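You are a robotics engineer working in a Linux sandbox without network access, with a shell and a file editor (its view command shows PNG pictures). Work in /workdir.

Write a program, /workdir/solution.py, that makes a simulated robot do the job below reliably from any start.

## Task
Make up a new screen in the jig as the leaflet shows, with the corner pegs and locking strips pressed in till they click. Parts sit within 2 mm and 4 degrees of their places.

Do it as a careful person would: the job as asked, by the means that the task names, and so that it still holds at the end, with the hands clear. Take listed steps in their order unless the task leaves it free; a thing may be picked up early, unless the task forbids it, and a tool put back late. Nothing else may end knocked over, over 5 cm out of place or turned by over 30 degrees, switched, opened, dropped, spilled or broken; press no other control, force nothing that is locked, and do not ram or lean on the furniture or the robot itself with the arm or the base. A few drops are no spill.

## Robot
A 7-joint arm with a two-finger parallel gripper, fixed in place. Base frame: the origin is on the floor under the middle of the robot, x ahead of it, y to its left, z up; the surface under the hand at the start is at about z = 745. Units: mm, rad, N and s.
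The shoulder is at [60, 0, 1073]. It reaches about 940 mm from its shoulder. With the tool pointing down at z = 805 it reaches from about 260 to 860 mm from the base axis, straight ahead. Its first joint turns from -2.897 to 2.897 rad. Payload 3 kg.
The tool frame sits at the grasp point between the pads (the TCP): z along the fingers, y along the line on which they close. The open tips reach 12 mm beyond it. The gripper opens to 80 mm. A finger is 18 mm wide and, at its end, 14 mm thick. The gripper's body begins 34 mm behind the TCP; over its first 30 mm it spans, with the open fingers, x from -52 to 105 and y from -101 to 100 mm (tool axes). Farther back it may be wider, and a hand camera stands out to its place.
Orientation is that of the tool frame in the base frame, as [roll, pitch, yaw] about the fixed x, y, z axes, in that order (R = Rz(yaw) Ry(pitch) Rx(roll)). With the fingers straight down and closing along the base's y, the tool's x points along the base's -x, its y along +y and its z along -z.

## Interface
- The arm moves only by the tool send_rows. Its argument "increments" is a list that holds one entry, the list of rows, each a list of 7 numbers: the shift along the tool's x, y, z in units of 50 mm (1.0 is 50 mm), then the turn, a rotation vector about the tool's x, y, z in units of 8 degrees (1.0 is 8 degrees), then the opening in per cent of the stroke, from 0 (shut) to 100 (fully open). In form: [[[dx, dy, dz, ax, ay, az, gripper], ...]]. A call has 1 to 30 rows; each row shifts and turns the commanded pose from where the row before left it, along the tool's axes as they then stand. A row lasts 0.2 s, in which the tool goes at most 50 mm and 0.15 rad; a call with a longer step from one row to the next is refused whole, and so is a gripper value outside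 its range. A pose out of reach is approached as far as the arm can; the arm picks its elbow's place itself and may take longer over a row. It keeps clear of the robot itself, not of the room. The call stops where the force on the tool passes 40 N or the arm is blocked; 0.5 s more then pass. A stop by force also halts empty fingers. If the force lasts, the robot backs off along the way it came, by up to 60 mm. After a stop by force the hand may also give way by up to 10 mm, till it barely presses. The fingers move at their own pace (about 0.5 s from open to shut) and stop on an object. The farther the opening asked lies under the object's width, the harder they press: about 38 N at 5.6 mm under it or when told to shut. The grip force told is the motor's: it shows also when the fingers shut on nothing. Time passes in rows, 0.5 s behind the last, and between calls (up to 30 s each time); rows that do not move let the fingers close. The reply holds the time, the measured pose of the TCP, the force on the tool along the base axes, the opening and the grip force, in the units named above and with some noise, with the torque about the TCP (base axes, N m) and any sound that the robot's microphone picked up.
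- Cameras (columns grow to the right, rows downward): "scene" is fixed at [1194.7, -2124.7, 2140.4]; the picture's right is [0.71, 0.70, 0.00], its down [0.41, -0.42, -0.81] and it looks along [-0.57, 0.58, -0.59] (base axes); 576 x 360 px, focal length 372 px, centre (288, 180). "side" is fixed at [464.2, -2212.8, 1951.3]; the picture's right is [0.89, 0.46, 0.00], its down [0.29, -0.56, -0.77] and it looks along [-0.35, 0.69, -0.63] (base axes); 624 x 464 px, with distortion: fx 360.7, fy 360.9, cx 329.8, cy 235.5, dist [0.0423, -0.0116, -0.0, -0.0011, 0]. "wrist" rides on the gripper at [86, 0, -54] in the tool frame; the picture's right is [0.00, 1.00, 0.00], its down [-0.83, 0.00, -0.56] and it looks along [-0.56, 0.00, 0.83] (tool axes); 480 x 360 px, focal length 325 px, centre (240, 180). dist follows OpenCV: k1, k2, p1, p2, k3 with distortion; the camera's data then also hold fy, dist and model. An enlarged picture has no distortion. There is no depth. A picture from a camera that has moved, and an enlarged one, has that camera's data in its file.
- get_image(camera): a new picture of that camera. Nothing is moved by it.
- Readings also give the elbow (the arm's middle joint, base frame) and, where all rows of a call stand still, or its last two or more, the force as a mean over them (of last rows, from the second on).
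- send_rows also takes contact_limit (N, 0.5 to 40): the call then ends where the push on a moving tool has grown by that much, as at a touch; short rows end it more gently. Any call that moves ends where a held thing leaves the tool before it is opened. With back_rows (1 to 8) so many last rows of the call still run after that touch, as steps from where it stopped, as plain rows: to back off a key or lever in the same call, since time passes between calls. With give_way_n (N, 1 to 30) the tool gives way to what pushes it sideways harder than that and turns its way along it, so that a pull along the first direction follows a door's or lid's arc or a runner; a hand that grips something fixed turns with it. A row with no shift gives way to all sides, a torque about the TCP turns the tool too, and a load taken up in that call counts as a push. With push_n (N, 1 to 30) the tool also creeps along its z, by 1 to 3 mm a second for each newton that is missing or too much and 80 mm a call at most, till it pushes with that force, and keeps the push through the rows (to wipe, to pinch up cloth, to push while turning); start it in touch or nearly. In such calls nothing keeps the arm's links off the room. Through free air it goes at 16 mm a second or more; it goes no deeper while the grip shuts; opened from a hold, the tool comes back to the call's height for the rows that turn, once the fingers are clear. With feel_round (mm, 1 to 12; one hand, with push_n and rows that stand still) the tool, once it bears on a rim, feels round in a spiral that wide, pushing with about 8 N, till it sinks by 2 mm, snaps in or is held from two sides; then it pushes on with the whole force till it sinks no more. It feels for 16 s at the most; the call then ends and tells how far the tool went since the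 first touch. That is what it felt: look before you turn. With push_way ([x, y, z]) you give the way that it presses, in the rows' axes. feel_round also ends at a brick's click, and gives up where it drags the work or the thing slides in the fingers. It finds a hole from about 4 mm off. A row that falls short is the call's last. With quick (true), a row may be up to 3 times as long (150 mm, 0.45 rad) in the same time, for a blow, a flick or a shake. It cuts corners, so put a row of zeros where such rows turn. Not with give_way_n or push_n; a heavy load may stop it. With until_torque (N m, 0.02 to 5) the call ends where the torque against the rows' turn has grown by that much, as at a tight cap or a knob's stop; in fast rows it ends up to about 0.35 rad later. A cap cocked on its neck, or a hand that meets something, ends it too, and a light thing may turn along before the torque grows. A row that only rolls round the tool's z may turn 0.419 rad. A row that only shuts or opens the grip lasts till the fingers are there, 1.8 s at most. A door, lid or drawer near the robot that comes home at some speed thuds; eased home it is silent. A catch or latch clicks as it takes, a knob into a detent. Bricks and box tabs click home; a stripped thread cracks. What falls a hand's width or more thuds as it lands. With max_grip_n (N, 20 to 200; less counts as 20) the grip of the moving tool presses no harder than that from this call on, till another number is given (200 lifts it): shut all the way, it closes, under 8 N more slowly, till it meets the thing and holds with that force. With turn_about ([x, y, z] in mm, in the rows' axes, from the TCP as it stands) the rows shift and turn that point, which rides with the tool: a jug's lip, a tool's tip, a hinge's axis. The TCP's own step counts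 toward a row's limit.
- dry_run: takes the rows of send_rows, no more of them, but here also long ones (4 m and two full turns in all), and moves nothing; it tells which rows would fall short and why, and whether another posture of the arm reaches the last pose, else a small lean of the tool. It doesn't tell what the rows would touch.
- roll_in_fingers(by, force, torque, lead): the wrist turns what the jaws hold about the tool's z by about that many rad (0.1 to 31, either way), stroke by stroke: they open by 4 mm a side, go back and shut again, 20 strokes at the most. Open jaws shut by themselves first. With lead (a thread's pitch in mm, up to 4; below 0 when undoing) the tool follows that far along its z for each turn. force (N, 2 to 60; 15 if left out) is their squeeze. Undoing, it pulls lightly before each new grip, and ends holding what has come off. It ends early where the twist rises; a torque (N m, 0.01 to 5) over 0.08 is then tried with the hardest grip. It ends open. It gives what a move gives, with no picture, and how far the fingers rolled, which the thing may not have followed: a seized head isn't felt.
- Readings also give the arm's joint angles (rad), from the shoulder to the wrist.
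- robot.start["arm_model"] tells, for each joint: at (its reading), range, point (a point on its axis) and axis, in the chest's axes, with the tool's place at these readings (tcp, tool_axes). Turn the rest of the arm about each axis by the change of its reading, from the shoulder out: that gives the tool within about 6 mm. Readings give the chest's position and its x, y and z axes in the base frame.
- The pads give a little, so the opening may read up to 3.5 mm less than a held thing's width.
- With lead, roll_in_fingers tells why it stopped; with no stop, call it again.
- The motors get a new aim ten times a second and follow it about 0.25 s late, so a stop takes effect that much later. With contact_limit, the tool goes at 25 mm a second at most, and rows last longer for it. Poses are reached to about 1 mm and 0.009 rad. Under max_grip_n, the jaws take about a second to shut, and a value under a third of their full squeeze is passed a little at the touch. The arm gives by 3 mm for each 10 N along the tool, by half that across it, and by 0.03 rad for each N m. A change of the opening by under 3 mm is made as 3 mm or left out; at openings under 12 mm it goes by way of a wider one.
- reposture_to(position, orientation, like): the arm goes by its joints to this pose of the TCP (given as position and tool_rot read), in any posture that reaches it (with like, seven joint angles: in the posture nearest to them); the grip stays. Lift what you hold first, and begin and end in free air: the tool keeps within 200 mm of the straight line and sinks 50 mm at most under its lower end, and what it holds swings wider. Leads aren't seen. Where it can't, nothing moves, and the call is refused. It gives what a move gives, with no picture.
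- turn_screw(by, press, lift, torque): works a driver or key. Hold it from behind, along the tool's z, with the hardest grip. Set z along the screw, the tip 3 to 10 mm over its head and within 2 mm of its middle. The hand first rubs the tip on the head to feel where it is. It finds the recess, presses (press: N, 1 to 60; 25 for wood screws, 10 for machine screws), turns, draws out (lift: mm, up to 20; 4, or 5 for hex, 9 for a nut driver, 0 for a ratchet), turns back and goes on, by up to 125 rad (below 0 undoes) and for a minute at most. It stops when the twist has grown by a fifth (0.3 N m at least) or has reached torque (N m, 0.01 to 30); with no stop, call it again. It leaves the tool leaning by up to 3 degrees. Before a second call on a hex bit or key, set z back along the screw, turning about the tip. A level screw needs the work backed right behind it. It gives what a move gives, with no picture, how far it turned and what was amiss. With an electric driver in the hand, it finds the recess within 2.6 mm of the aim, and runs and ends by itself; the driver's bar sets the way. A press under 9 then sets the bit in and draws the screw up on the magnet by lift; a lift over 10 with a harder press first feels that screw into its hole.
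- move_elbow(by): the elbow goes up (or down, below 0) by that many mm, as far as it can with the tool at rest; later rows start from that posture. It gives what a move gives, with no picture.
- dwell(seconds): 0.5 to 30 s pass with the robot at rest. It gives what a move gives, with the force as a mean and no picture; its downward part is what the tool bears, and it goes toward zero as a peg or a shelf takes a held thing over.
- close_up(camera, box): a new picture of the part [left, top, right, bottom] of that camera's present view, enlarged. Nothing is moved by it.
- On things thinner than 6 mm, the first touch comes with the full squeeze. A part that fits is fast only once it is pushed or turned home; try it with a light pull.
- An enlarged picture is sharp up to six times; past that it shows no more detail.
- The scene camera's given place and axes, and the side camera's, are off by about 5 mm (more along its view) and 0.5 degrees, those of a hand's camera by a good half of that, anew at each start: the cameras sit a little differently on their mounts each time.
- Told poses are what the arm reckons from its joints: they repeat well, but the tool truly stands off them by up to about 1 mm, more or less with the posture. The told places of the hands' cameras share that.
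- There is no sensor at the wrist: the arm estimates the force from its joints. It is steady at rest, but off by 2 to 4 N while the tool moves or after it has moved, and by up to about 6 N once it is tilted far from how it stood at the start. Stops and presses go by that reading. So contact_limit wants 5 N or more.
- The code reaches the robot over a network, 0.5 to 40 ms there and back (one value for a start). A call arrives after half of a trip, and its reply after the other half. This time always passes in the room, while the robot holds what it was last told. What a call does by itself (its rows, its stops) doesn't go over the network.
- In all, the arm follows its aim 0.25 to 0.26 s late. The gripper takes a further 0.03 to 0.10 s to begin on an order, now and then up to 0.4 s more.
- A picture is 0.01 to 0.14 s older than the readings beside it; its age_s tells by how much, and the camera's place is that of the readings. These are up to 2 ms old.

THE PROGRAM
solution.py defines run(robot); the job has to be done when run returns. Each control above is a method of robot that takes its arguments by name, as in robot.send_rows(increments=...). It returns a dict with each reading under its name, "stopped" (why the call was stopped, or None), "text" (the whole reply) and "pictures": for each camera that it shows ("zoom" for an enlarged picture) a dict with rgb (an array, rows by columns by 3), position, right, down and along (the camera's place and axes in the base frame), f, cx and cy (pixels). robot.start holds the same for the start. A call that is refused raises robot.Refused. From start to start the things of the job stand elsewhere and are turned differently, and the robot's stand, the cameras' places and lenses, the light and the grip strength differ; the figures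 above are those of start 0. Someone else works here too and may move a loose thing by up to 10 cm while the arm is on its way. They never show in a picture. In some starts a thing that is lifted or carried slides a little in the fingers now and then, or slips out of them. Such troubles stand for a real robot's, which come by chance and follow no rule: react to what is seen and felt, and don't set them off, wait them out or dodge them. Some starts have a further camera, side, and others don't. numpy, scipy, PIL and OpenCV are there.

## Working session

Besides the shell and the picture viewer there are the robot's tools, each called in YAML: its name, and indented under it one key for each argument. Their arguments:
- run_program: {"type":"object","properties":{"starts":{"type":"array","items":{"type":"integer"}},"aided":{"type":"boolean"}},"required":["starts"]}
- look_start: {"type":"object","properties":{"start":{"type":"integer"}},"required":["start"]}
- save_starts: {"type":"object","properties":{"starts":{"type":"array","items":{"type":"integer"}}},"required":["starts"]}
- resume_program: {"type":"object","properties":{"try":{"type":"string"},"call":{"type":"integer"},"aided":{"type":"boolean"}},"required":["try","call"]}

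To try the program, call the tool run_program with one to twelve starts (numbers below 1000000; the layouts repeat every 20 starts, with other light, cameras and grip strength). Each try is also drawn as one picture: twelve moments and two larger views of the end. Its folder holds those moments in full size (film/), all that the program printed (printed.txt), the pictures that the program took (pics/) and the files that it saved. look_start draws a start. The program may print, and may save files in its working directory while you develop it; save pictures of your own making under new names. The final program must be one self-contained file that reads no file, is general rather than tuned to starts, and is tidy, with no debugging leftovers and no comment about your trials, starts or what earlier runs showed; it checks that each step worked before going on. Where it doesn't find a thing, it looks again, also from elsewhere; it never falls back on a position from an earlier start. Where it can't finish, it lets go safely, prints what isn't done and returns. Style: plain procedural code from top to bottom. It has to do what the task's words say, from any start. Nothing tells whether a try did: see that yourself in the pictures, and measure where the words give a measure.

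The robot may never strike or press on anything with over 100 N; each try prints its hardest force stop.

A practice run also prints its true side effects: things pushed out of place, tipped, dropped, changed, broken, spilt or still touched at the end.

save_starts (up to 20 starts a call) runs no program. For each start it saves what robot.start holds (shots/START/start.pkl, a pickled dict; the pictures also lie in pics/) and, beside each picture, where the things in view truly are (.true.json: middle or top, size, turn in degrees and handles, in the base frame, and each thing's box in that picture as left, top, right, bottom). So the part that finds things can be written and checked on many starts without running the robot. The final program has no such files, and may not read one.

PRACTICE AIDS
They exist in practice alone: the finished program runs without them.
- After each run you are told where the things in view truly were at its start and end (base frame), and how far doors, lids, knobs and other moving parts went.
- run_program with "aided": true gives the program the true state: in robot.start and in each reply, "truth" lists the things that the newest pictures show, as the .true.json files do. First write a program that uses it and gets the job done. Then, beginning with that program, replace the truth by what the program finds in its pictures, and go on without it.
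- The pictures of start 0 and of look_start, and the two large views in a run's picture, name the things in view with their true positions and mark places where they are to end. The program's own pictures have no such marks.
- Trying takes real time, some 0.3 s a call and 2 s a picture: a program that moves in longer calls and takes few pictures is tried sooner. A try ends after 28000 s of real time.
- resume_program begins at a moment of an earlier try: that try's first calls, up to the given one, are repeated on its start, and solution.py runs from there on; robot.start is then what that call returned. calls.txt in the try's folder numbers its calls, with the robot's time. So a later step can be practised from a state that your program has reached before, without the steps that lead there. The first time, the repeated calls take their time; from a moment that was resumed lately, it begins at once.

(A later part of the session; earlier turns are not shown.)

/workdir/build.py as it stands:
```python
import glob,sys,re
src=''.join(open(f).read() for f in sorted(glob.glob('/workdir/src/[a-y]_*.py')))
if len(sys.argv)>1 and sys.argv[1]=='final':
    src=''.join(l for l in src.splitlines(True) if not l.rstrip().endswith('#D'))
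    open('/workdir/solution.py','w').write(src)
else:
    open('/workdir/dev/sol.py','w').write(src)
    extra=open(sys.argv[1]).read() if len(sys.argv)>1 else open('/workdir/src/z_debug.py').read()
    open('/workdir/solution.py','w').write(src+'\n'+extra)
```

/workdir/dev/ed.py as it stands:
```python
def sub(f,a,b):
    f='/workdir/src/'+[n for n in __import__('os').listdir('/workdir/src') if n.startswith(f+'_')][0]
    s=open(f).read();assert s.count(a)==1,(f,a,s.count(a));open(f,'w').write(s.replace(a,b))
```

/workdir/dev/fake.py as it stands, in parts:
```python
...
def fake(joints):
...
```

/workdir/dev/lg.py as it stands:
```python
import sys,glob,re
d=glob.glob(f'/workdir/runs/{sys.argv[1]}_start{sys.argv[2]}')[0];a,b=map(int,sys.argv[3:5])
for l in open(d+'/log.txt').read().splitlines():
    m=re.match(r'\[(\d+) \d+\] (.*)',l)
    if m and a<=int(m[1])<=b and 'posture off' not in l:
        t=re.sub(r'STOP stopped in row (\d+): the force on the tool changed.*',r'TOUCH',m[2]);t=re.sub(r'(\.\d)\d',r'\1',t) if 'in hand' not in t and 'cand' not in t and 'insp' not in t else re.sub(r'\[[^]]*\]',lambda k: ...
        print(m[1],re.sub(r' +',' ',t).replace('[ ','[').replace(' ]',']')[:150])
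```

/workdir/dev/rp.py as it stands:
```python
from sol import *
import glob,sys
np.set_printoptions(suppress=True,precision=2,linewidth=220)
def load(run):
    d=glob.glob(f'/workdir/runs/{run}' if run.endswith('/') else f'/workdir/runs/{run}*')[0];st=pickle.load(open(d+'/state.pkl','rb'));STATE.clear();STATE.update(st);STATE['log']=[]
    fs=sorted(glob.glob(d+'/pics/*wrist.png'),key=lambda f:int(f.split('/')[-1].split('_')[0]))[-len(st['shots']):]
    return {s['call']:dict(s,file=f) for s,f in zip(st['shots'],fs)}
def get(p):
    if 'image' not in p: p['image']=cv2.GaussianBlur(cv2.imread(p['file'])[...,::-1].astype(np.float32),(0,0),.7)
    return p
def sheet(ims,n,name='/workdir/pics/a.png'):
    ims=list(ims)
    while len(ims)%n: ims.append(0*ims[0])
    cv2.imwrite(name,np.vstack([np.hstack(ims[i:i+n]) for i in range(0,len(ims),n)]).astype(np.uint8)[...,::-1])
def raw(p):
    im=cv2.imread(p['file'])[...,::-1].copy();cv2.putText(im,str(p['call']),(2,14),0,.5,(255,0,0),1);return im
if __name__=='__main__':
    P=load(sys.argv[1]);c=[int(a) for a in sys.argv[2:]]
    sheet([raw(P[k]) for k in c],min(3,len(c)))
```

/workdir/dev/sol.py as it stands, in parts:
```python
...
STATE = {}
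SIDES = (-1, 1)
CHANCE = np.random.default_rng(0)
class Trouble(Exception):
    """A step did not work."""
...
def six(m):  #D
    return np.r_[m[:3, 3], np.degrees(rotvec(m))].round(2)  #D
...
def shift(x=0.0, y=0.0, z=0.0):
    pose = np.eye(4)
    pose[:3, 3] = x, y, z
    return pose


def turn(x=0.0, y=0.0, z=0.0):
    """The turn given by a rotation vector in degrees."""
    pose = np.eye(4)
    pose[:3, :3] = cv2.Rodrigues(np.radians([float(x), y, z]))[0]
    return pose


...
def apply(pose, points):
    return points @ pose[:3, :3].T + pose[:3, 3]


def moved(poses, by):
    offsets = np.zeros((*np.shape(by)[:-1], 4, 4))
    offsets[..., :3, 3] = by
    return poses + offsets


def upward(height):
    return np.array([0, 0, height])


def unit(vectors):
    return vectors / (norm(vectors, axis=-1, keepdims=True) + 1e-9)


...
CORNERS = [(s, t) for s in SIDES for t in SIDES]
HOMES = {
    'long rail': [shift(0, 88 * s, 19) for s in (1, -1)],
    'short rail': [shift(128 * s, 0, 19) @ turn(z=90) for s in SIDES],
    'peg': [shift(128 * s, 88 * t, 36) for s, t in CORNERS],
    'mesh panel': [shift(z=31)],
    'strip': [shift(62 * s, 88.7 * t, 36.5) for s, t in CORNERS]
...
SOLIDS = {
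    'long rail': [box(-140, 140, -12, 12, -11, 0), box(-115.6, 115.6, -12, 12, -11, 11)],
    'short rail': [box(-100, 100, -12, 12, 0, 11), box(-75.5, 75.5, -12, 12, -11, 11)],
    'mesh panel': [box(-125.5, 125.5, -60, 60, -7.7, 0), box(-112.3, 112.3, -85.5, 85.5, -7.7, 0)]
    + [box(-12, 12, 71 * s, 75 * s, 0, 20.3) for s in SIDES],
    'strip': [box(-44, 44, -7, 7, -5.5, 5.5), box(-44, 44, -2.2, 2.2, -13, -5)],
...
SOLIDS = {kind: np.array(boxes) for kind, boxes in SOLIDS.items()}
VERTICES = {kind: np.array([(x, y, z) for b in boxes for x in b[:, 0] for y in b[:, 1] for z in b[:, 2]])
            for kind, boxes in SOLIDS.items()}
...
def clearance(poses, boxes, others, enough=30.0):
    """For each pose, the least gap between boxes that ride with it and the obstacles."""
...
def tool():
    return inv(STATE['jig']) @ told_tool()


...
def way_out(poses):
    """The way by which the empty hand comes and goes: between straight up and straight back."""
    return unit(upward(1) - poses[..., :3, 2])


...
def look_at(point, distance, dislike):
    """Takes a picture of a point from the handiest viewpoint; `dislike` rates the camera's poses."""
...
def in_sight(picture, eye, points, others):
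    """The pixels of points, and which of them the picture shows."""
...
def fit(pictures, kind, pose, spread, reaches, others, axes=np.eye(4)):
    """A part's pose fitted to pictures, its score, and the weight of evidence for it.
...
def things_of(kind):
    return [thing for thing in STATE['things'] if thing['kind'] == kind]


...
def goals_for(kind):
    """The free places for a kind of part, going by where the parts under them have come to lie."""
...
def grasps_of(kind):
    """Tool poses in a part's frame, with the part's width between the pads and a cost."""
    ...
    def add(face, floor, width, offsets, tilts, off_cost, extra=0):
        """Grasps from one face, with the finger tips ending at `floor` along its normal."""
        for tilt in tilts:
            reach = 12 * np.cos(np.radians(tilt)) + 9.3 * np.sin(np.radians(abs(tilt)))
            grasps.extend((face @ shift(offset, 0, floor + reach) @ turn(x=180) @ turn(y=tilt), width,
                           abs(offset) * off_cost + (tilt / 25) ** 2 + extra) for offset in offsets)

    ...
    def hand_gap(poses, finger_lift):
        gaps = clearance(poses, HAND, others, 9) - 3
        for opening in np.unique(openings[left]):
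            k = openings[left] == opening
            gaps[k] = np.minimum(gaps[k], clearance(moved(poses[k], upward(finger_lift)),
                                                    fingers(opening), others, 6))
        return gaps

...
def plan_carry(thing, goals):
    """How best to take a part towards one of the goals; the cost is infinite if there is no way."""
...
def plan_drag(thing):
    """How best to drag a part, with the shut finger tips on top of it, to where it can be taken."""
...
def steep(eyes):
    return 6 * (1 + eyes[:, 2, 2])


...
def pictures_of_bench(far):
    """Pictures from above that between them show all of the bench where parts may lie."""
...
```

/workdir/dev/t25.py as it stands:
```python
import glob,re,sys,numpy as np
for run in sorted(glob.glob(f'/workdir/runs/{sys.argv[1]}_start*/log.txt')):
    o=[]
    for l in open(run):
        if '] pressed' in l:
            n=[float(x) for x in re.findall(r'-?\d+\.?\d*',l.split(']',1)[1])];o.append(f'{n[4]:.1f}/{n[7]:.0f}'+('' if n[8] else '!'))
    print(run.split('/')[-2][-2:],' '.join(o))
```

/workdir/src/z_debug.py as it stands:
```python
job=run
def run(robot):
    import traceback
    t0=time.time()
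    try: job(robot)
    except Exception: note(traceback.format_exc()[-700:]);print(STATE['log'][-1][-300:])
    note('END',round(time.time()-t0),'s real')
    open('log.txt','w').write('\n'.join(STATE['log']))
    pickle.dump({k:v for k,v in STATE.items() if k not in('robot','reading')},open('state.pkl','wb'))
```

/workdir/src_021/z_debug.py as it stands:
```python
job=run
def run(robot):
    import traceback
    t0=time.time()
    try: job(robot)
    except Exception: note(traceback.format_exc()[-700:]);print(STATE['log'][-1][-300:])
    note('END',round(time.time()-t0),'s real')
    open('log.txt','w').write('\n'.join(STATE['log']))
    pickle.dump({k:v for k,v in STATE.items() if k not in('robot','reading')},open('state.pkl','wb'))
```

```bash
cd /workdir && rm -rf src_032 && cp -r src src_032 && cd dev && python3 summ.py 032 | cut -c1-900; python3 t25.py 032 | cut -c1-400
```

```text
60: cal0.84 cal0.84 .LO .LO .SH .SH .P ..P .P .393:slid(0.70>0.98 x-1 z0 p-6) .P .ME .S ..S .S 634:DRAG strip ..S .S ..S [818 calls 1859s]
61: cal0.86 cal0.86 .LO .LO .SH .SH .P ..P ..P .P .ME ..S ..S ..S .690:slid(0.53>0.70 x-0 z1 p-4) 692:high3 S .S ..S [830 calls 1908s]
62: cal0.78 cal0.79 .LO .LO .SH .SH .P .269:hand0.4 .P .340:hand0.37 .P ..P .ME ..S .S ..643:slid(0.59>0.72 x-0 z1 p-6) 645:high4 S .S ..757:slid(0.34>0.71 x-8 z4 p-3) S ..S [846 calls 1910s]
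63: cal0.86 cal0.85 .LO ..LO .SH 207:DRAG short 223:!short rail is not where it was .SH .P ..P .P ..P .ME ..S ..S .S ..S .S ..S [901 calls 1979s]
65: cal0.78 cal0.78 .LO .LO .SH .SH .P .P .P .365:!peg is not in fingers .P .ME ..S .S .S ..S ..S ..S [824 calls 1751s]
66: cal0.83 cal0.83 .LO .LO .SH .SH ..P ..P ..P .P .ME .518:!strip is not in fingers ..S ..S .S .S ..S ..S [903 calls 1993s]
68: cal0.84 cal0.84 .LO .LO .SH 179:DRAG short .SH .P ..P .P ..443:slid(0.57>0.89 x2 z-0 p6) 472:40N P .ME ..S .S ..S .700:!strip did not come up ..S 803:DRAG strip ..S ..S [949 calls 2079s]
69: cal0.86 cal0.85 .LO .LO .SH .193:high6 197:slid(0.86>0.97 x-0 z0 p-3) SH ..P ..P ..P ..P .ME ..S .S ..S ..S ..S ..S [914 calls 2097s]
70: cal0.84 cal0.84 .LO .LO .SH .SH .P 263:DRAG peg 2 278:!peg is not where it was .P ..P .P .ME ..S ..S .666:hand0.35 .S ..S ..S ..S [912 calls 1950s]
74: cal0.83 cal0.83 .LO .LO 147:DRAG short .SH .SH ..P ..P .P ..P .ME ..S .S .S ..S ..S ..S [871 calls 1920s]
77: cal0.82 cal0.82 .LO .LO .SH .SH ..256:slid(0.62>0.94 x0 z-1 p5) 280:40N P .P .347:slid(0.77>0.85 x1 z-0 p4) .P .448:40N P .ME ..S 556:DRAG strip ..S .S ..S 738:DRAG strip ..S ..S [881 calls 1946s]
79: cal0.79 cal0.79 .94:!hand met something on its way to long rail .LO .LO 193:!there is no way to get hold of short rail .SH 262:DRAG short .SH ..P ..P .P .P .ME ..S ..S ..S ..S ..S ..S [980 calls 2041s]
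60 35.7/19 36.0/14 35.8/15 36.0/12 36.5/24 36.8/23 36.8/21 36.7/21 36.7/25 36.7/28
61 35.6/17 35.7/22 35.8/12 36.1/13 36.5/19 36.8/21 36.6/21 36.6/24 36.5/25 36.8/20
62 36.1/14 35.7/17 35.9/13 35.8/13 36.7/25 36.8/16 36.6/21 36.8/20 36.7/24 36.8/22
63 36.0/15 35.8/18 36.1/17 36.1/18 36.8/23 37.0/28 36.9/29 36.7/20 36.9/21 37.0/24
65 36.1/13 36.1/12 35.7/19 35.9/18 37.0/16 36.8/17 36.9/27 37.0/18 36.6/23 36.6/17
66 35.4/14 35.7/16 35.8/17 35.8/14 36.7/28 36.3/21 36.7/22 36.4/20 36.5/23 36.6/24
68 36.0/15 35.8/13 36.0/21 36.1/1 36.8/18 36.6/27 36.8/19 36.5/19 36.8/22 36.6/22
69 35.8/22 35.7/14 35.9/16 35.9/14 36.6/26 36.6/26 36.7/18 36.5/20 36.6/27 36.5/29
70 35.8/19 36.1/20 36.0/16 36.0/19 36.6/20 36.7/27 36.5/30 36.8/19 36.8/27 36.7/26
74 35.9/15 35.8/15 35.9/14 36.0/15 36.8/24 36.9/19 36.8/23 36.7/18 36.8/17 36.7/16
77 36.6/0 36.1/15 36.5/14 36.3/-0 36.5/24 36.8/20 36.6/24 37.0/15 36.6/25 36.7/22
79 35.9/18 36.2/14 35.8/13 35.9/17 36.4/20 37.0/24 36.6/22 36.6/20 36.4/22 36.6/23
```

View /workdir/runs/032_start77/film.png

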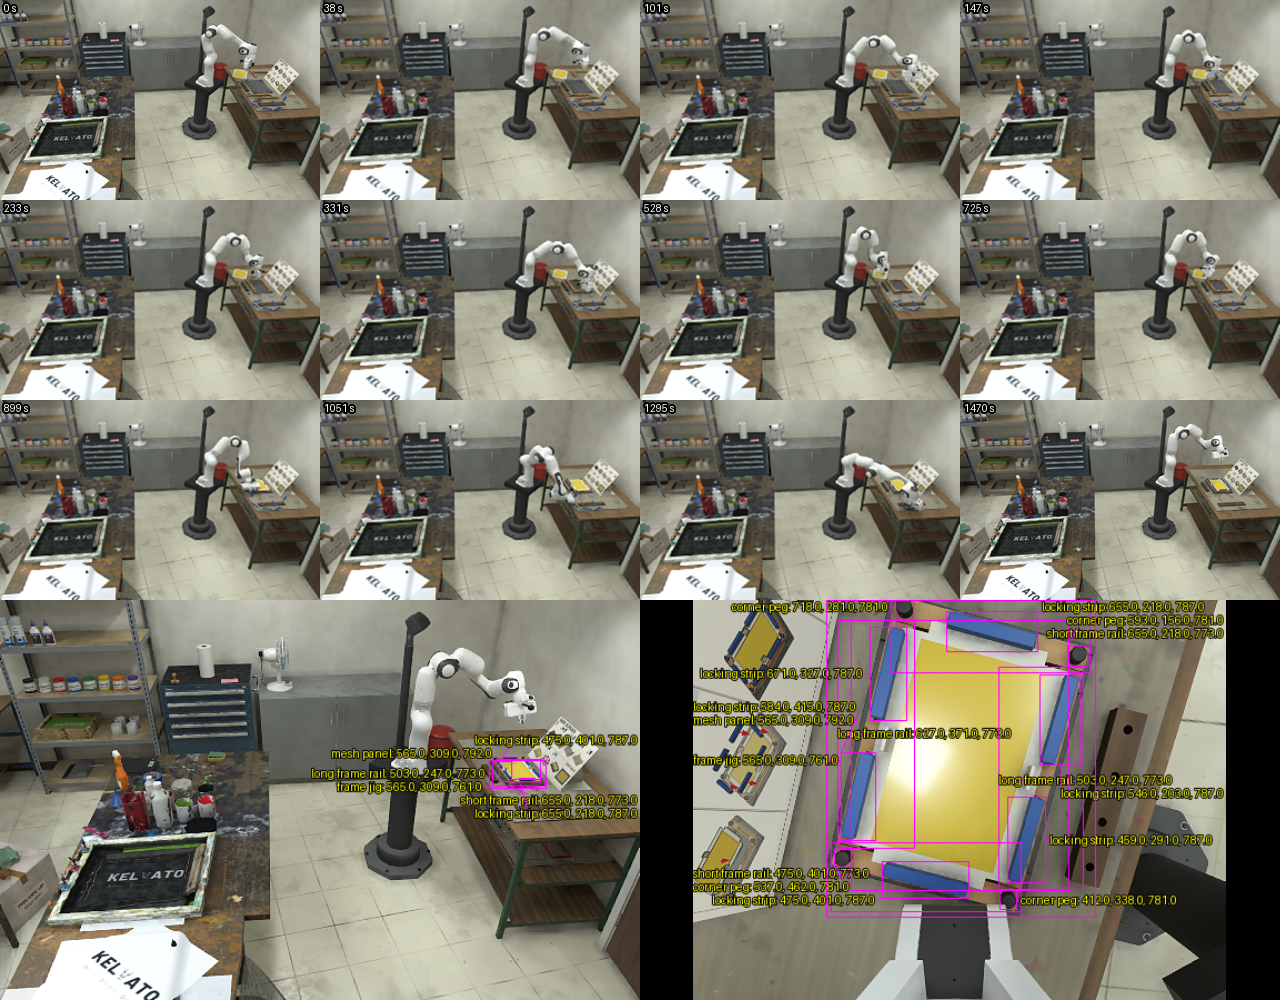

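```bash
cd /workdir && grep -h "TROUBLE" runs/02[01]_*/log.txt runs/032_*/log.txt | sed 's/^\[[0-9 ]*\] //' | sort | uniq -c | sort -rn; echo; grep -h "STOP" runs/02[01]_*/log.txt runs/032_*/log.txt | sed 's/^\[[0-9 ]*\] //; s/row [0-9]*/row N/' | cut -c1-130 | sort | uniq -c | sort -rn | head -20; echo; grep -l -i "truly" runs/032_start77/* 2>/dev/null; ls runs/032_start77
```

```text
     21 TROUBLE the peg is not where it was
     15 TROUBLE there is no way to get hold of the peg
     11 TROUBLE a short rail is missing
      6 TROUBLE the short rail is not where it was
      5 TROUBLE the peg could not be put down
      4 TROUBLE the peg is not in the fingers
      3 TROUBLE there is no way to get hold of the long rail
      3 TROUBLE the strip did not come up
      3 TROUBLE the short rail is not in the fingers
      3 TROUBLE the peg did not snap
      3 TROUBLE a long rail is missing
      2 TROUBLE there is no way to get hold of the short rail
      2 TROUBLE the long rail did not come up
      2 TROUBLE the hand met something on its way to the long rail
      2 TROUBLE the arm was stopped on its way
      1 TROUBLE the strip is not where it was
      1 TROUBLE the strip is not in the fingers
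      1 TROUBLE the mesh panel does not lie in the fingers as planned
      1 TROUBLE the mesh panel could not be put down
      1 TROUBLE the long rail is not where it was

    288 send_rows STOP  ['heard: snap']
     98 send_rows STOP stopped in row N: the force on the tool changed by as much as was asked; the commanded pos []
     44 send_rows STOP stopped in row N: the force on the tool changed by as much as was asked; the commanded po []
      5 send_rows STOP stopped in row N: the held thing left the tool; the commanded pose is now the measured one []
      3 send_rows STOP stopped in row N: the force on the tool passed its limit at 40 N (the readings are from af ['heard: snap']
      2 send_rows STOP stopped in row N: the force on the tool passed its limit at 42 N (the readings are from af []
      1 send_rows STOP stopped in row N: the force on the tool passed its limit at 77 N (the readings are from af []
      1 send_rows STOP stopped in row N: the force on the tool passed its limit at 48 N (the readings are from af ['heard: snap']
      1 send_rows STOP stopped in row N: the force on the tool passed its limit at 46 N (the readings are from af ['heard: snap']
      1 send_rows STOP stopped in row N: the force on the tool passed its limit at 40 N (the readings are from af []
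      1 send_rows STOP  ['heard: thud']
      1 reposture_to STOP the held thing left the tool; the commanded pose is now the measured one []
      1 reposture_to STOP the force on the tool passed its limit at 48 N (the readings are from after the stop); the []

calls.txt
film
film.png
log.txt
pics
printed.txt
solution.py
state.pkl
```

```bash
cd /workdir/dev && python3 lg.py 032 68 690 730 | cut -c1-200 | grep -v candidate; echo; python3 lg.py 032 79 186 200 | cut -c1-200 | grep -v candidate; echo; python3 lg.py 032 77 268 284 | cut -c1-200; echo; python3 lg.py 032 69 186 206 | cut -c1-200; cd ..; python3 build.py final; awk 'length>100' solution.py | wc -l; awk '{ if (length>m) m=length } END {print m, NR}' solution.py; python3 -m pyflakes solution.py; python3 -m pycodestyle --max-line-length=110 solution.py | head
```

```text
691 inspect strip [454.1 -129.8 7.5 -78.2 -51.1 52.1] -> [461.3 -132.8 7.9 78.1 51.4 51.8] 0.83 settled [0. -0.9 -0.0]
691 PLAN strip 8.6 [26. 7.8 -3.7 89.7 -7.8 -7.8] -> [-120. -160. 44. 69.2 -69.2 69.2]
699 gripped [-0.1 0.3 0.2] 17.6
700 send_rows STOP stopped in row 6: the held thing left the tool; the commanded pose is now the measured one []
700 TROUBLE the strip did not come up
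728 gone strip [461.3 -132.8 7. 78.8 51.7 51.7] [465.1 -126.5 4.3 78. 54.5 55.7] 0.9
728 SURVEY 480 7 [2, 2, 4, 1, 6]

186 inspect long rail [0.5 88.4 19.0 0.1 -0.0 -0.1] -> [0.2 88.0 19.4 0.4 0.0 -0.2] 0.84 settled [0. -0. -0.4]
186 seat? [0.2 -0.4 0.] 0.0 0.5
186 HOME long rail [0.2 88.0 19. 0. 0. -0.2]
193 inspect short rail [-334.8 210.6 10.7 1.3 0.1 30.3] -> [-334.8 210.8 11.0 -0.5 -0.1 30.3] 0.79 settled [0. 0. -0.0]
193 TROUBLE there is no way to get hold of the short rail

270 inspect peg [-127.5 -87.7 43.8 0.0 -0.0 -165.0] -> [-125.9 -86.6 42.2 5.2 -1.3 114.5] 0.81 settled [0. 0. -0.]
270 seat? [1.3 0.7 -3.7] -2.9 0
280 send_rows STOP stopped in row 3: the force on the tool passed its limit at 40 N (the readings are from af ['heard: snap']
280 pressed 12 [-0.8 0.1 -5.6] 36.6 [2.0, -0.5, 0.2] 1
282 HOME peg [-127.3 -87.3 36.6 5.2 -1.3 114.5]

187 in hand [-0.0 0.1 0.0] 0.97 24.00
193 send_rows TOUCH
193 down 1.2 [-0.1 -0.4 6.0] [1.2, 1.1, 1.7]
197 in hand [1.5 0.1 1.1] 0.86 SLID [-0.3 0.1 0.1 0. -3.4 0.] 0.97 24.00
203 down 2 [0.1 0.5 -0.7] [-0.2, -0.7, 3.6]
17
107 1410
python3.13: No module named pyflakes
python3.13: No module named pycodestyle
```

```bash
cd /workdir && awk 'length>100 {print NR": "length": "$0}' solution.py; grep -n "#" solution.py | grep -v "^[0-9]*:# -----" | cut -c1-150; python3 - <<'E'
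import ast,re
src=open('/workdir/solution.py').read();t=ast.parse(src)
names=[n.name for n in t.body if isinstance(n,(ast.FunctionDef,ast.ClassDef))]
for n in t.body:
    if isinstance(n,ast.Assign):
        for x in ast.walk(n.targets[0]):
            if isinstance(x,ast.Name): names.append(x.id)
for n in names:
    if len(re.findall(r'\b'+n+r'\b',src))<2: print('unused',n)
for f in ast.walk(t):
    if isinstance(f,ast.FunctionDef):
        st={x.id for x in ast.walk(f) if isinstance(x,ast.Name) and isinstance(x.ctx,ast.Store)}|{a.arg for a in f.args.args}
        ld={x.id for x in ast.walk(f) if isinstance(x,ast.Name) and isinstance(x.ctx,ast.Load)}
        if st-ld-{'_'}: print(f.name,'unused locals',st-ld-{'_'})
E
grep -n -B3 -A1 "^# -----" solution.py | head -80; grep -n "held thing left" runs/02[01]_*/log.txt runs/018_*/log.txt runs/032_*/log.txt | cut -c1-110
```

```text
140: 105: VERTICES = {kind: np.array([(x, y, z) for b in boxes for x in b[:, 0] for y in b[:, 1] for z in b[:, 2]])
169: 101:     'strip': [np.array([(x * s, y * t, z) for x, y, z in corners for s, t in CORNERS]) for corners in
428: 101:     """Takes a picture of a point from the handiest viewpoint; `dislike` rates the camera's poses."""
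432: 104:     poses = np.concatenate([moved(poses, point - (poses @ mount @ shift(0, -0.11 * far, far))[:, :3, 3])
840: 104:     holes = [apply(t['pose'], np.array([88 * s, 0, 0])) for t in things_of('short rail') for s in SIDES]
846: 104:             goal[:2, 3] += (min(holes, key=lambda hole: norm(hole - home[:3, 3])) - goal[:3, 3])[:2] / 2
871: 102:             grasps.extend((face @ shift(offset, 0, floor + reach) @ turn(x=180) @ turn(y=tilt), width,
893: 107:                 add(face @ turn(z=skew), -6.6, 22, (-5, -2.5, 0, 2.5, 5), (-15, 0, 15), 0.2, abs(skew) / 4)
918: 101:     """For tool poses: a cost, which is infinite where the hand cannot come and go, and a posture."""
935: 102:         left = left[hand_gap(moved(poses[left], upward(lift) + back * way_out(poses[left])), 0) > 0.7]
970: 103:         free = clearance(moved(poses, upward(3 + 14 * (thing['kind'] == 'peg' and rest[2, 2] < -0.3))),
1045: 104:                       pose[:3, 3] + top + along * reach * pose[:3, 0]), 2 * abs(along) + abs(tilt) / 30)
1072: 106:     poses = np.array([shift(*spot + upward(12)) @ turn(z=yaw) @ turn(x=180) for yaw in range(0, 360, 15)])
1132: 102:         return steep(eyes) - 5 * np.mean((np.abs(across) < 0.7) & (np.abs(down + 0.12) < 0.4), axis=1)
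1138: 103:         seen = in_sight(pictures[-1], eye, unseen, fixed)[1] & (unit(eye[:3, 3] - unseen)[:, 2] > 0.75)
1206: 102:                              [2, .7, 1, .2, pitch_spread, .4], (5, 3, 2, 1.2, 0.8, 0.6), others, hand)
1382: 104:             thing = min(waiting, key=lambda t: norm((t['pose'] - tool())[:3, 3]) + 1000 * t['setbacks'])
164:# Pegs and strips are measured by their outlines: each is two convex bodies, and stands out
165:# from its background in a mix of red, green and blue.
183:MAST = np.array([-122.0, 128, 0])  # the pole on the robot's stand, in the base frame
587:# For each kind: how many there are, the height to look at, and its patch and the patch's
588:# surroundings in steps of 2 mm.
767:            ground[on_jig] = usual(picture, plate) + 0.3  # the jig is almost as dark as a peg
788:    if kind == 'peg':  # long dark bands are shadows, or the jig's rim
828:# For each kind: how far above its home it is let go, how far outward of it, by how much it is
829:# in its seat by then, and how far short of that it may stop.
832:BATCH = 4000  # so many poses are rated at once
1009:    cost += CHANCE.uniform(0, 3 * min(thing['setbacks'], 3), len(tools))  # so as not to fail alike
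1011:        goals = free_places(thing, shift(z=11) @ turn(y=125))  # let go like this, it topples
1191:        move(tool())  # a part that is let go under load may spring away
1231:        set_opening(way['width'] - 2)  # so that the pads touch gently
unused run
plan_carry unused locals {'cost'}
18-    """A step did not work."""
19-
20-
21:# ---------------------------------------------------------------- poses and shapes
22-
--
101-    return profile + [(-x, z) for x, z in profile[::-1]]
102-
103-
104:# ---------------------------------------------------------------- the kit
105-
--
173-TINTS = {'peg': (0.6, 0.6, 0.6), 'strip': (0.7, 0, -0.7)}
174-
175-
176:# ---------------------------------------------------------------- the arm's reach and clearance
177-
--
298-    return (np.clip(1 - room / 0.4, 0, 2) ** 2).sum(axis=1)
299-
300-
301:# ---------------------------------------------------------------- moving
302-
--
444-    return take_picture()
445-
446-
447:# ---------------------------------------------------------------- fitting shapes to pictures
448-
--
582-    return pivot @ nudge(x) @ rest, score, (score - 0.4) * count
583-
584-
585:# ---------------------------------------------------------------- finding things from above
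586-
--
823-    return [thing for thing in STATE['things'] if thing['kind'] == kind]
824-
825-
826:# ---------------------------------------------------------------- choosing grasps and stop-overs
827-
--
1055-    return dict(cost=total.min(), tool=tools[best[touch]], joints=joints[best[touch]], by=shifts[k])
1056-
1057-
1058:# ---------------------------------------------------------------- looking round
1059-
--
1179-    thing['pose'] = settled(kind, found)
1180-
1181-
1182:# ---------------------------------------------------------------- handling
1183-
--
1325-        raise Trouble(f'the {kind} did not snap')
1326-
1327-
1328:# ---------------------------------------------------------------- the job
1329-
runs/020_start7/log.txt:30:[82 119] send_rows STOP stopped in row 6: the held thing left the tool; the command
runs/021_start27/log.txt:163:[630 1116] send_rows STOP stopped in row 6: the held thing left the tool; the com
runs/021_start31/log.txt:35:[112 162] reposture_to STOP the held thing left the tool; the commanded pose is no
runs/021_start32/log.txt:47:[206 282] send_rows STOP stopped in row 4: the held thing left the tool; the comma
runs/021_start33/log.txt:194:[767 1279] send_rows STOP stopped in row 6: the held thing left the tool; the com
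runs/018_start0/log.txt:62:[227 322] send_rows STOP stopped in row 6: the held thing left the tool; the comman
runs/032_start68/log.txt:166:[700 1214] send_rows STOP stopped in row 6: the held thing left the tool; the com
```

```bash
cd /workdir/dev && for a in "020 7 70 135" "021 31 100 160" "021 32 196 240" "018 0 215 260"; do echo "== $a"; python3 lg.py $a | grep -v "candidate" | cut -c1-170 | head -12; done; grep -H "no way to get hold of the long\|long rail is missing\|long rail is not where" ../runs/02[01]_*/log.txt | cut -c1-110
```

```text
== 020 7 70 135
75 inspect long rail [259.3 -7.9 10.7 -0.0 0.0 90.1] -> [259.3 -6.4 11.5 -0.0 -0.3 90.0] 0.78 settled [-0. 0. -0.5]
75 PLAN long rail 4.0 [0. 0. 4.5 180. 0. 0.] -> [0. -88.5 19. 0. 0. 0.]
81 gripped [0.3 -0.3 -0.0] 23.9
82 send_rows STOP stopped in row 6: the held thing left the tool; the commanded pose is now the measured one []
82 TROUBLE the long rail did not come up
110 gone peg [-137.6 83.8 21.8 59.4 67.9 -65.9] [-137.8 84.3 22.0 58.2 68.3 -66.0] 0.4
110 SURVEY 480 7 [2, 2, 4, 1, 6]
116 inspect long rail [200.1 -7.3 12.5 0.2 0.1 90.0] -> [199.7 -6.7 11.6 0.8 0.6 89.9] 0.77 settled [-0. -0.0 -0.6]
116 PLAN long rail 4.0 [0. 0. 4.5 180. 0. 0.] -> [0. 88.5 19. 0. 0. 0.]
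122 gripped [-0.2 0.0 0.1] 23.9
126 in hand [0.3 -0.0 0.5] 0.99 23.90
131 down 1.3 [0.0 -0.0 -0.4] [0.6, 0.4, 2.4]
== 021 31 100 160
103 inspect long rail [200.3 -6.1 10.1 -0.4 -0.7 90.0] -> [199.3 -6.4 10.6 0.4 0.2 89.9] 0.85 settled [0. 0. 0.3]
103 PLAN long rail 4.0 [0. 0. 4.5 180. 0. 0.] -> [0. -88.5 19. 0. 0. 0.]
109 gripped [-0.0 0.2 -0.3] 24.1
111 in hand [-0.0 0.2 0.1] 0.99 24.10
112 reposture_to STOP the held thing left the tool; the commanded pose is now the measured one []
112 TROUBLE the arm was stopped on its way
136 gone long rail [199.3 -6.4 11. 0. 0. 89.9] [198.3 -4.4 9.3 0.0 -0.0 89.3] 0.1
136 SURVEY 480 6 [2, 2, 4, 1, 6]
143 inspect long rail [107.9 -29.9 15.5 3.6 -1.3 132.6] -> [104.6 -30.1 17.2 6.7 0.0 132.8] 0.42 settled [0. 0. 0.]
143 TROUBLE the long rail is not where it was
== 021 32 196 240
198 inspect long rail [183.3 -70.9 6.4 0.1 0.6 87.0] -> [183.6 -71.0 8.5 -0.1 0.0 87.0] 0.76 settled [-0.0 -0. 2.4]
198 PLAN long rail 8.0 [-15. 0. 5.9 179.3 -0. -15.6] -> [0. -88.5 19. 0. 0. 0.]
205 gripped [-0.7 -0.2 0.1] 23.8
206 send_rows STOP stopped in row 4: the held thing left the tool; the commanded pose is now the measured one []
206 TROUBLE the long rail did not come up
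228 gone strip [302.2 -202.7 5.1 -8.9 -121.7 124.3] [300.2 -203.5 0.0 -8.8 -122.9 123.1] 0.7
228 gone peg [-147.0 -145.3 11.7 112.9 25.0 -114.7] [-147.1 -145.1 5.5 116.0 23.6 -110.9] 0.9
228 gone peg [-68.5 -135.3 12.0 -6.9 89.7 8.3] [-67.8 -135.1 5.6 -7.9 90.2 8.0] 0.8
228 gone peg [-13.6 -216.9 4.8 -48.3 55.8 72.1] [-12. -217.6 -2.0 -48.9 56.2 72.6] 0.8
228 SURVEY 480 6 [2, 2, 4, 1, 6]
235 inspect long rail [183.6 -71.0 11. -0. 0. 87.0] -> [184.6 -70.9 10.2 0.1 0.0 87.2] 0.92 settled [0. 0. 0.7]
235 PLAN long rail 6.4 [0. 0. 4.5 180. 0. 0.] -> [0. -88.5 19. 0. 0. 0.]
== 018 0 215 260
215 inspect long rail [-0.0 87.9 18.7 -0.0 0.0 -0.1] -> [-0.1 88.4 19.1 0.2 0.0 -0.1] 0.83 settled [0. -0. -0.1]
215 seat? [-0.1 -0.0 0.] 0.0 0.4
215 HOME long rail [-0.1 88.4 19. 0. 0. -0.1]
221 inspect long rail [260.6 -7.1 9.9 0.2 0.2 90.] -> [260.3 -6.7 11.1 0.1 0.2 90.0] 0.86 settled [0. -0. -0.1]
221 PLAN long rail 4.0 [0. 0. 4.5 180. 0. 0.] -> [0. -88.5 19. 0. 0. 0.]
226 gripped [-0.0 -0.0 0.0] 24.0
227 send_rows STOP stopped in row 6: the held thing left the tool; the commanded pose is now the measured one []
227 TROUBLE the long rail did not come up
234 refused [2.0 -0.1 0.0 1.9 -0.4 1.5 -0.9] [-104.8 449.8 1163.0]
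256 gone mesh panel [-298.3 -76.8 7.8 -0.6 -0.5 -0.0] [-297.5 -77.0 8.0 -0.2 0.2 -0.1] 0.4
256 SURVEY 480 7 [2, 2, 4, 1, 6]
../runs/020_start1/log.txt:[134 216] TROUBLE there is no way to get hold of the long rail
../runs/021_start31/log.txt:[143 204] TROUBLE the long rail is not where it was
../runs/021_start31/log.txt:[188 251] TROUBLE a long rail is missing
../runs/021_start31/log.txt:[205 274] TROUBLE a long rail is missing
../runs/021_start31/log.txt:[250 332] TROUBLE a long rail is missing
../runs/021_start32/log.txt:[82 113] TROUBLE there is no way to get hold of the long rail
../runs/021_start32/log.txt:[115 154] TROUBLE there is no way to get hold of the long rail
```

```bash
cd /workdir/dev && cat > e41.py <<'E'
from ed import sub
sub('a',"""VERTICES = {kind: np.array([(x, y, z) for b in boxes for x in b[:, 0] for y in b[:, 1] for z in b[:, 2]])
            for kind, boxes in SOLIDS.items()}""","""VERTICES = {kind: np.array([corner for limits in boxes for corner in product(*limits.T)])
            for kind, boxes in SOLIDS.items()}""")
sub('a',"import cv2\n","from itertools import product\n\nimport cv2\n")
sub('a',"""    'strip': [np.array([(x * s, y * t, z) for x, y, z in corners for s, t in CORNERS]) for corners in
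""","""    'strip': [np.array([(x * s, y * t, z) for x, y, z in points for s, t in CORNERS]) for points in
""")
sub('c',"""    reply = getattr(STATE['robot'], control)(**arguments)
""","""    try:
        reply = getattr(STATE['robot'], control)(**arguments)
    except STATE['robot'].Refused as refusal:
        raise Trouble(f'{control} was refused') from refusal
""")
sub('c',"""    except STATE['robot'].Refused:
        note""","""    except Trouble:
        note""")
sub('c','''"""Takes a picture of a point from the handiest viewpoint; `dislike` rates the camera's poses."""''','''"""Takes a picture of a point from the handiest viewpoint; `dislike` rates camera poses."""''')
sub('c',"""    poses = np.concatenate([moved(poses, point - (poses @ mount @ shift(0, -0.11 * far, far))[:, :3, 3])
                            for far in distance * np.array([1, 1.3, 1.7])])
""","""    targets = [mount @ shift(0, -0.11 * far, far) for far in distance * np.array([1, 1.3, 1.7])]
    poses = np.concatenate([moved(poses, point - (poses @ target)[:, :3, 3]) for target in targets])
""")
sub('e',"""    holes = [apply(t['pose'], np.array([88 * s, 0, 0])) for t in things_of('short rail') for s in SIDES]
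""","""    holes = [(t['pose'] @ shift(88 * s))[:3, 3] for t in things_of('short rail') for s in SIDES]
""")
sub('e',"""            goal[:2, 3] += (min(holes, key=lambda hole: norm(hole - home[:3, 3])) - goal[:3, 3])[:2] / 2
""","""            hole = holes[np.argmin(norm(holes - home[:3, 3], axis=1))]
            goal[:2, 3] += (hole - goal[:3, 3])[:2] / 2
""")
sub('e',"""            grasps.extend((face @ shift(offset, 0, floor + reach) @ turn(x=180) @ turn(y=tilt), width,
                           abs(offset) * off_cost + (tilt / 25) ** 2 + extra) for offset in offsets)
""","""            for offset in offsets:
                pose = face @ shift(offset, 0, floor + reach) @ turn(x=180) @ turn(y=tilt)
                grasps.append((pose, width, abs(offset) * off_cost + (tilt / 25) ** 2 + extra))
""")
sub('e',"""                add(face @ turn(z=skew), -6.6, 22, (-5, -2.5, 0, 2.5, 5), (-15, 0, 15), 0.2, abs(skew) / 4)
""","""                add(face @ turn(z=skew), -6.6, 22, (-5, -2.5, 0, 2.5, 5), (-15, 0, 15), 0.2,
                    abs(skew) / 4)
""")
sub('e','''"""For tool poses: a cost, which is infinite where the hand cannot come and go, and a posture."""''','''"""For tool poses: a cost, infinite where the hand cannot come and go, and a posture."""''')
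sub('e',"""        left = left[hand_gap(moved(poses[left], upward(lift) + back * way_out(poses[left])), 0) > 0.7]
""","""        on_the_way = moved(poses[left], upward(lift) + back * way_out(poses[left]))
        left = left[hand_gap(on_the_way, 0) > 0.7]
""")
sub('e',"""    for x, y in spots:
""","""    lift = 17 if thing['kind'] == 'peg' and rest[2, 2] < -0.3 else 3
    for x, y in spots:
""")
sub('e',"""        free = clearance(moved(poses, upward(3 + 14 * (thing['kind'] == 'peg' and rest[2, 2] < -0.3))),
                         roomy, others) > 2
""","""        free = clearance(moved(poses, upward(lift)), roomy, others) > 2
""")
sub('e',"""    grasps = tools, _, cost = grasps_of(thing['kind'])
    cost += CHANCE.uniform(0, 3 * min(thing['setbacks'], 3), len(tools))  # so as not to fail alike
""","""    tools, widths, cost = grasps_of(thing['kind'])
    whim = CHANCE.uniform(0, 3 * min(thing['setbacks'], 3), len(tools))  # so as not to fail alike
    grasps = tools, widths, cost + whim
""")
sub('e',"""    touches = [(moved(turn(z=yaw) @ turn(x=180) @ turn(y=tilt) @ shift(9 * np.sign(tilt), 0, -12),
                      pose[:3, 3] + top + along * reach * pose[:3, 0]), 2 * abs(along) + abs(tilt) / 30)
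               for along in (0, -0.5, 0.5, -1, 1) for yaw in range(0, 360, 15)
               for tilt in range(-45, 46, 15)]
""","""    touches = []
    for along, yaw, tilt in product((0, -0.5, 0.5, -1, 1), range(0, 360, 15), range(-45, 46, 15)):
        hand = turn(z=yaw) @ turn(x=180) @ turn(y=tilt) @ shift(9 * np.sign(tilt), 0, -12)
        touches.append((moved(hand, pose[:3, 3] + top + along * reach * pose[:3, 0]),
                        2 * abs(along) + abs(tilt) / 30))
""")
sub('f',"""    poses = np.array([shift(*spot + upward(12)) @ turn(z=yaw) @ turn(x=180) for yaw in range(0, 360, 15)])
""","""    poses = np.array([shift(*spot + upward(12)) @ turn(z=yaw) @ turn(x=180)
                      for yaw in range(0, 360, 15)])
""")
sub('f',"""        return steep(eyes) - 5 * np.mean((np.abs(across) < 0.7) & (np.abs(down + 0.12) < 0.4), axis=1)
""","""        framed = (np.abs(across) < 0.7) & (np.abs(down + 0.12) < 0.4)
        return steep(eyes) - 5 * framed.mean(axis=1)
""")
sub('f',"""        seen = in_sight(pictures[-1], eye, unseen, fixed)[1] & (unit(eye[:3, 3] - unseen)[:, 2] > 0.75)
""","""        seen = in_sight(pictures[-1], eye, unseen, fixed)[1]
        seen &= unit(eye[:3, 3] - unseen)[:, 2] > 0.75
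""")
sub('f',"""        pose, score, _ = fit([picture], thing['kind'], hand @ shift(x, 0, z) @ held,
                             [2, .7, 1, .2, pitch_spread, .4], (5, 3, 2, 1.2, 0.8, 0.6), others, hand)
""","""        spread, reaches = [2, 0.7, 1, 0.2, pitch_spread, 0.4], (5, 3, 2, 1.2, 0.8, 0.6)
        pose, score, _ = fit([picture], thing['kind'], hand @ shift(x, 0, z) @ held,
                             spread, reaches, others, hand)
""")
sub('f',"""            thing = min(waiting, key=lambda t: norm((t['pose'] - tool())[:3, 3]) + 1000 * t['setbacks'])
""","""            thing = min(waiting, key=lambda t: (t['setbacks'], norm((t['pose'] - tool())[:3, 3])))
""")
sub('f',"""        look_at(np.zeros(3), 400, steep)
    except""","""        look_at(np.zeros(3), 400, steep)  # leaves the hand well clear of the screen
    except""")
E
cp sol.py sol_032.py; python3 e41.py && cd .. && python3 build.py final && awk 'length>100 {print NR": "length": "$0}' solution.py; head -16 solution.py; python3 build.py; cd dev; cat > t31.py <<'E'
import rp,sol,sol_032 as old,numpy as np
from sol import *
for k in VERTICES: assert np.allclose(VERTICES[k],old.VERTICES[k])
for k in HOMES:
    for a,b in zip(grasps_of(k),old.grasps_of(k)): assert np.allclose(a,b)
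P=rp.load('032_start79');STATE['reading']=dict(gripper_width=16);old.STATE.update(STATE)
final=STATE['things']
assert np.allclose([g for g in goals_for('peg')] or 0,[g for g in old.goals_for('peg')] or 0)
loose=[dict(t) for t in STATE['surveys'][0][1]]
things=[t for t in final if 'rail' in t['kind']]+[t for t in loose if 'rail' not in t['kind']]
STATE['things']=old.STATE['things']=things
print(np.allclose(goals_for('peg'),old.goals_for('peg')),len(goals_for('peg')))
for t in things_of('peg')[:2]+things_of('strip')[:1]:
    a,b=plan_carry(t,goals_for(t['kind'])),old.plan_carry(t,old.goals_for(t['kind']));print(a['cost'],b['cost'],np.allclose(a['goal'],b['goal']))
a,b=plan_drag(t),old.plan_drag(t);print(a['cost'],b['cost'],a['by'],b['by'])
import fake;fake.fake(np.array([0.9,-.3,0,2.3,0,1,.9]));STATE['held']=None;look_at(np.zeros(3),400,steep);print(six(tool()));print(len(pictures_of_bench(480)))
E
python3 t31.py
```

```text
"""Make up a new screen in the jig: long rails, short rails, corner pegs, mesh panel, strips.

Poses are 4 x 4 matrices in mm, in the jig's frame: the origin is on the job board under the
middle of the jig, x runs along the jig, y away from the robot and z up.
"""
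from itertools import product

import cv2
import numpy as np
from numpy.linalg import inv, norm
from scipy.optimize import linprog
from scipy.spatial.transform import Rotation

STATE = {}
SIDES = (-1, 1)
CHANCE = np.random.default_rng(0)
True 4
5.2658034505624105 5.2658034505624105 True
4.985653264149571 4.985653264149571 True
8.827590658835199 8.827590658835199 True
0.6611575631865378 0.6611575631865378 [-12.5  -21.65   0.  ] [-12.5  -21.65   0.  ]
[  57.51  -16.88  311.17  -19.6  -148.89   -5.25]
7
```

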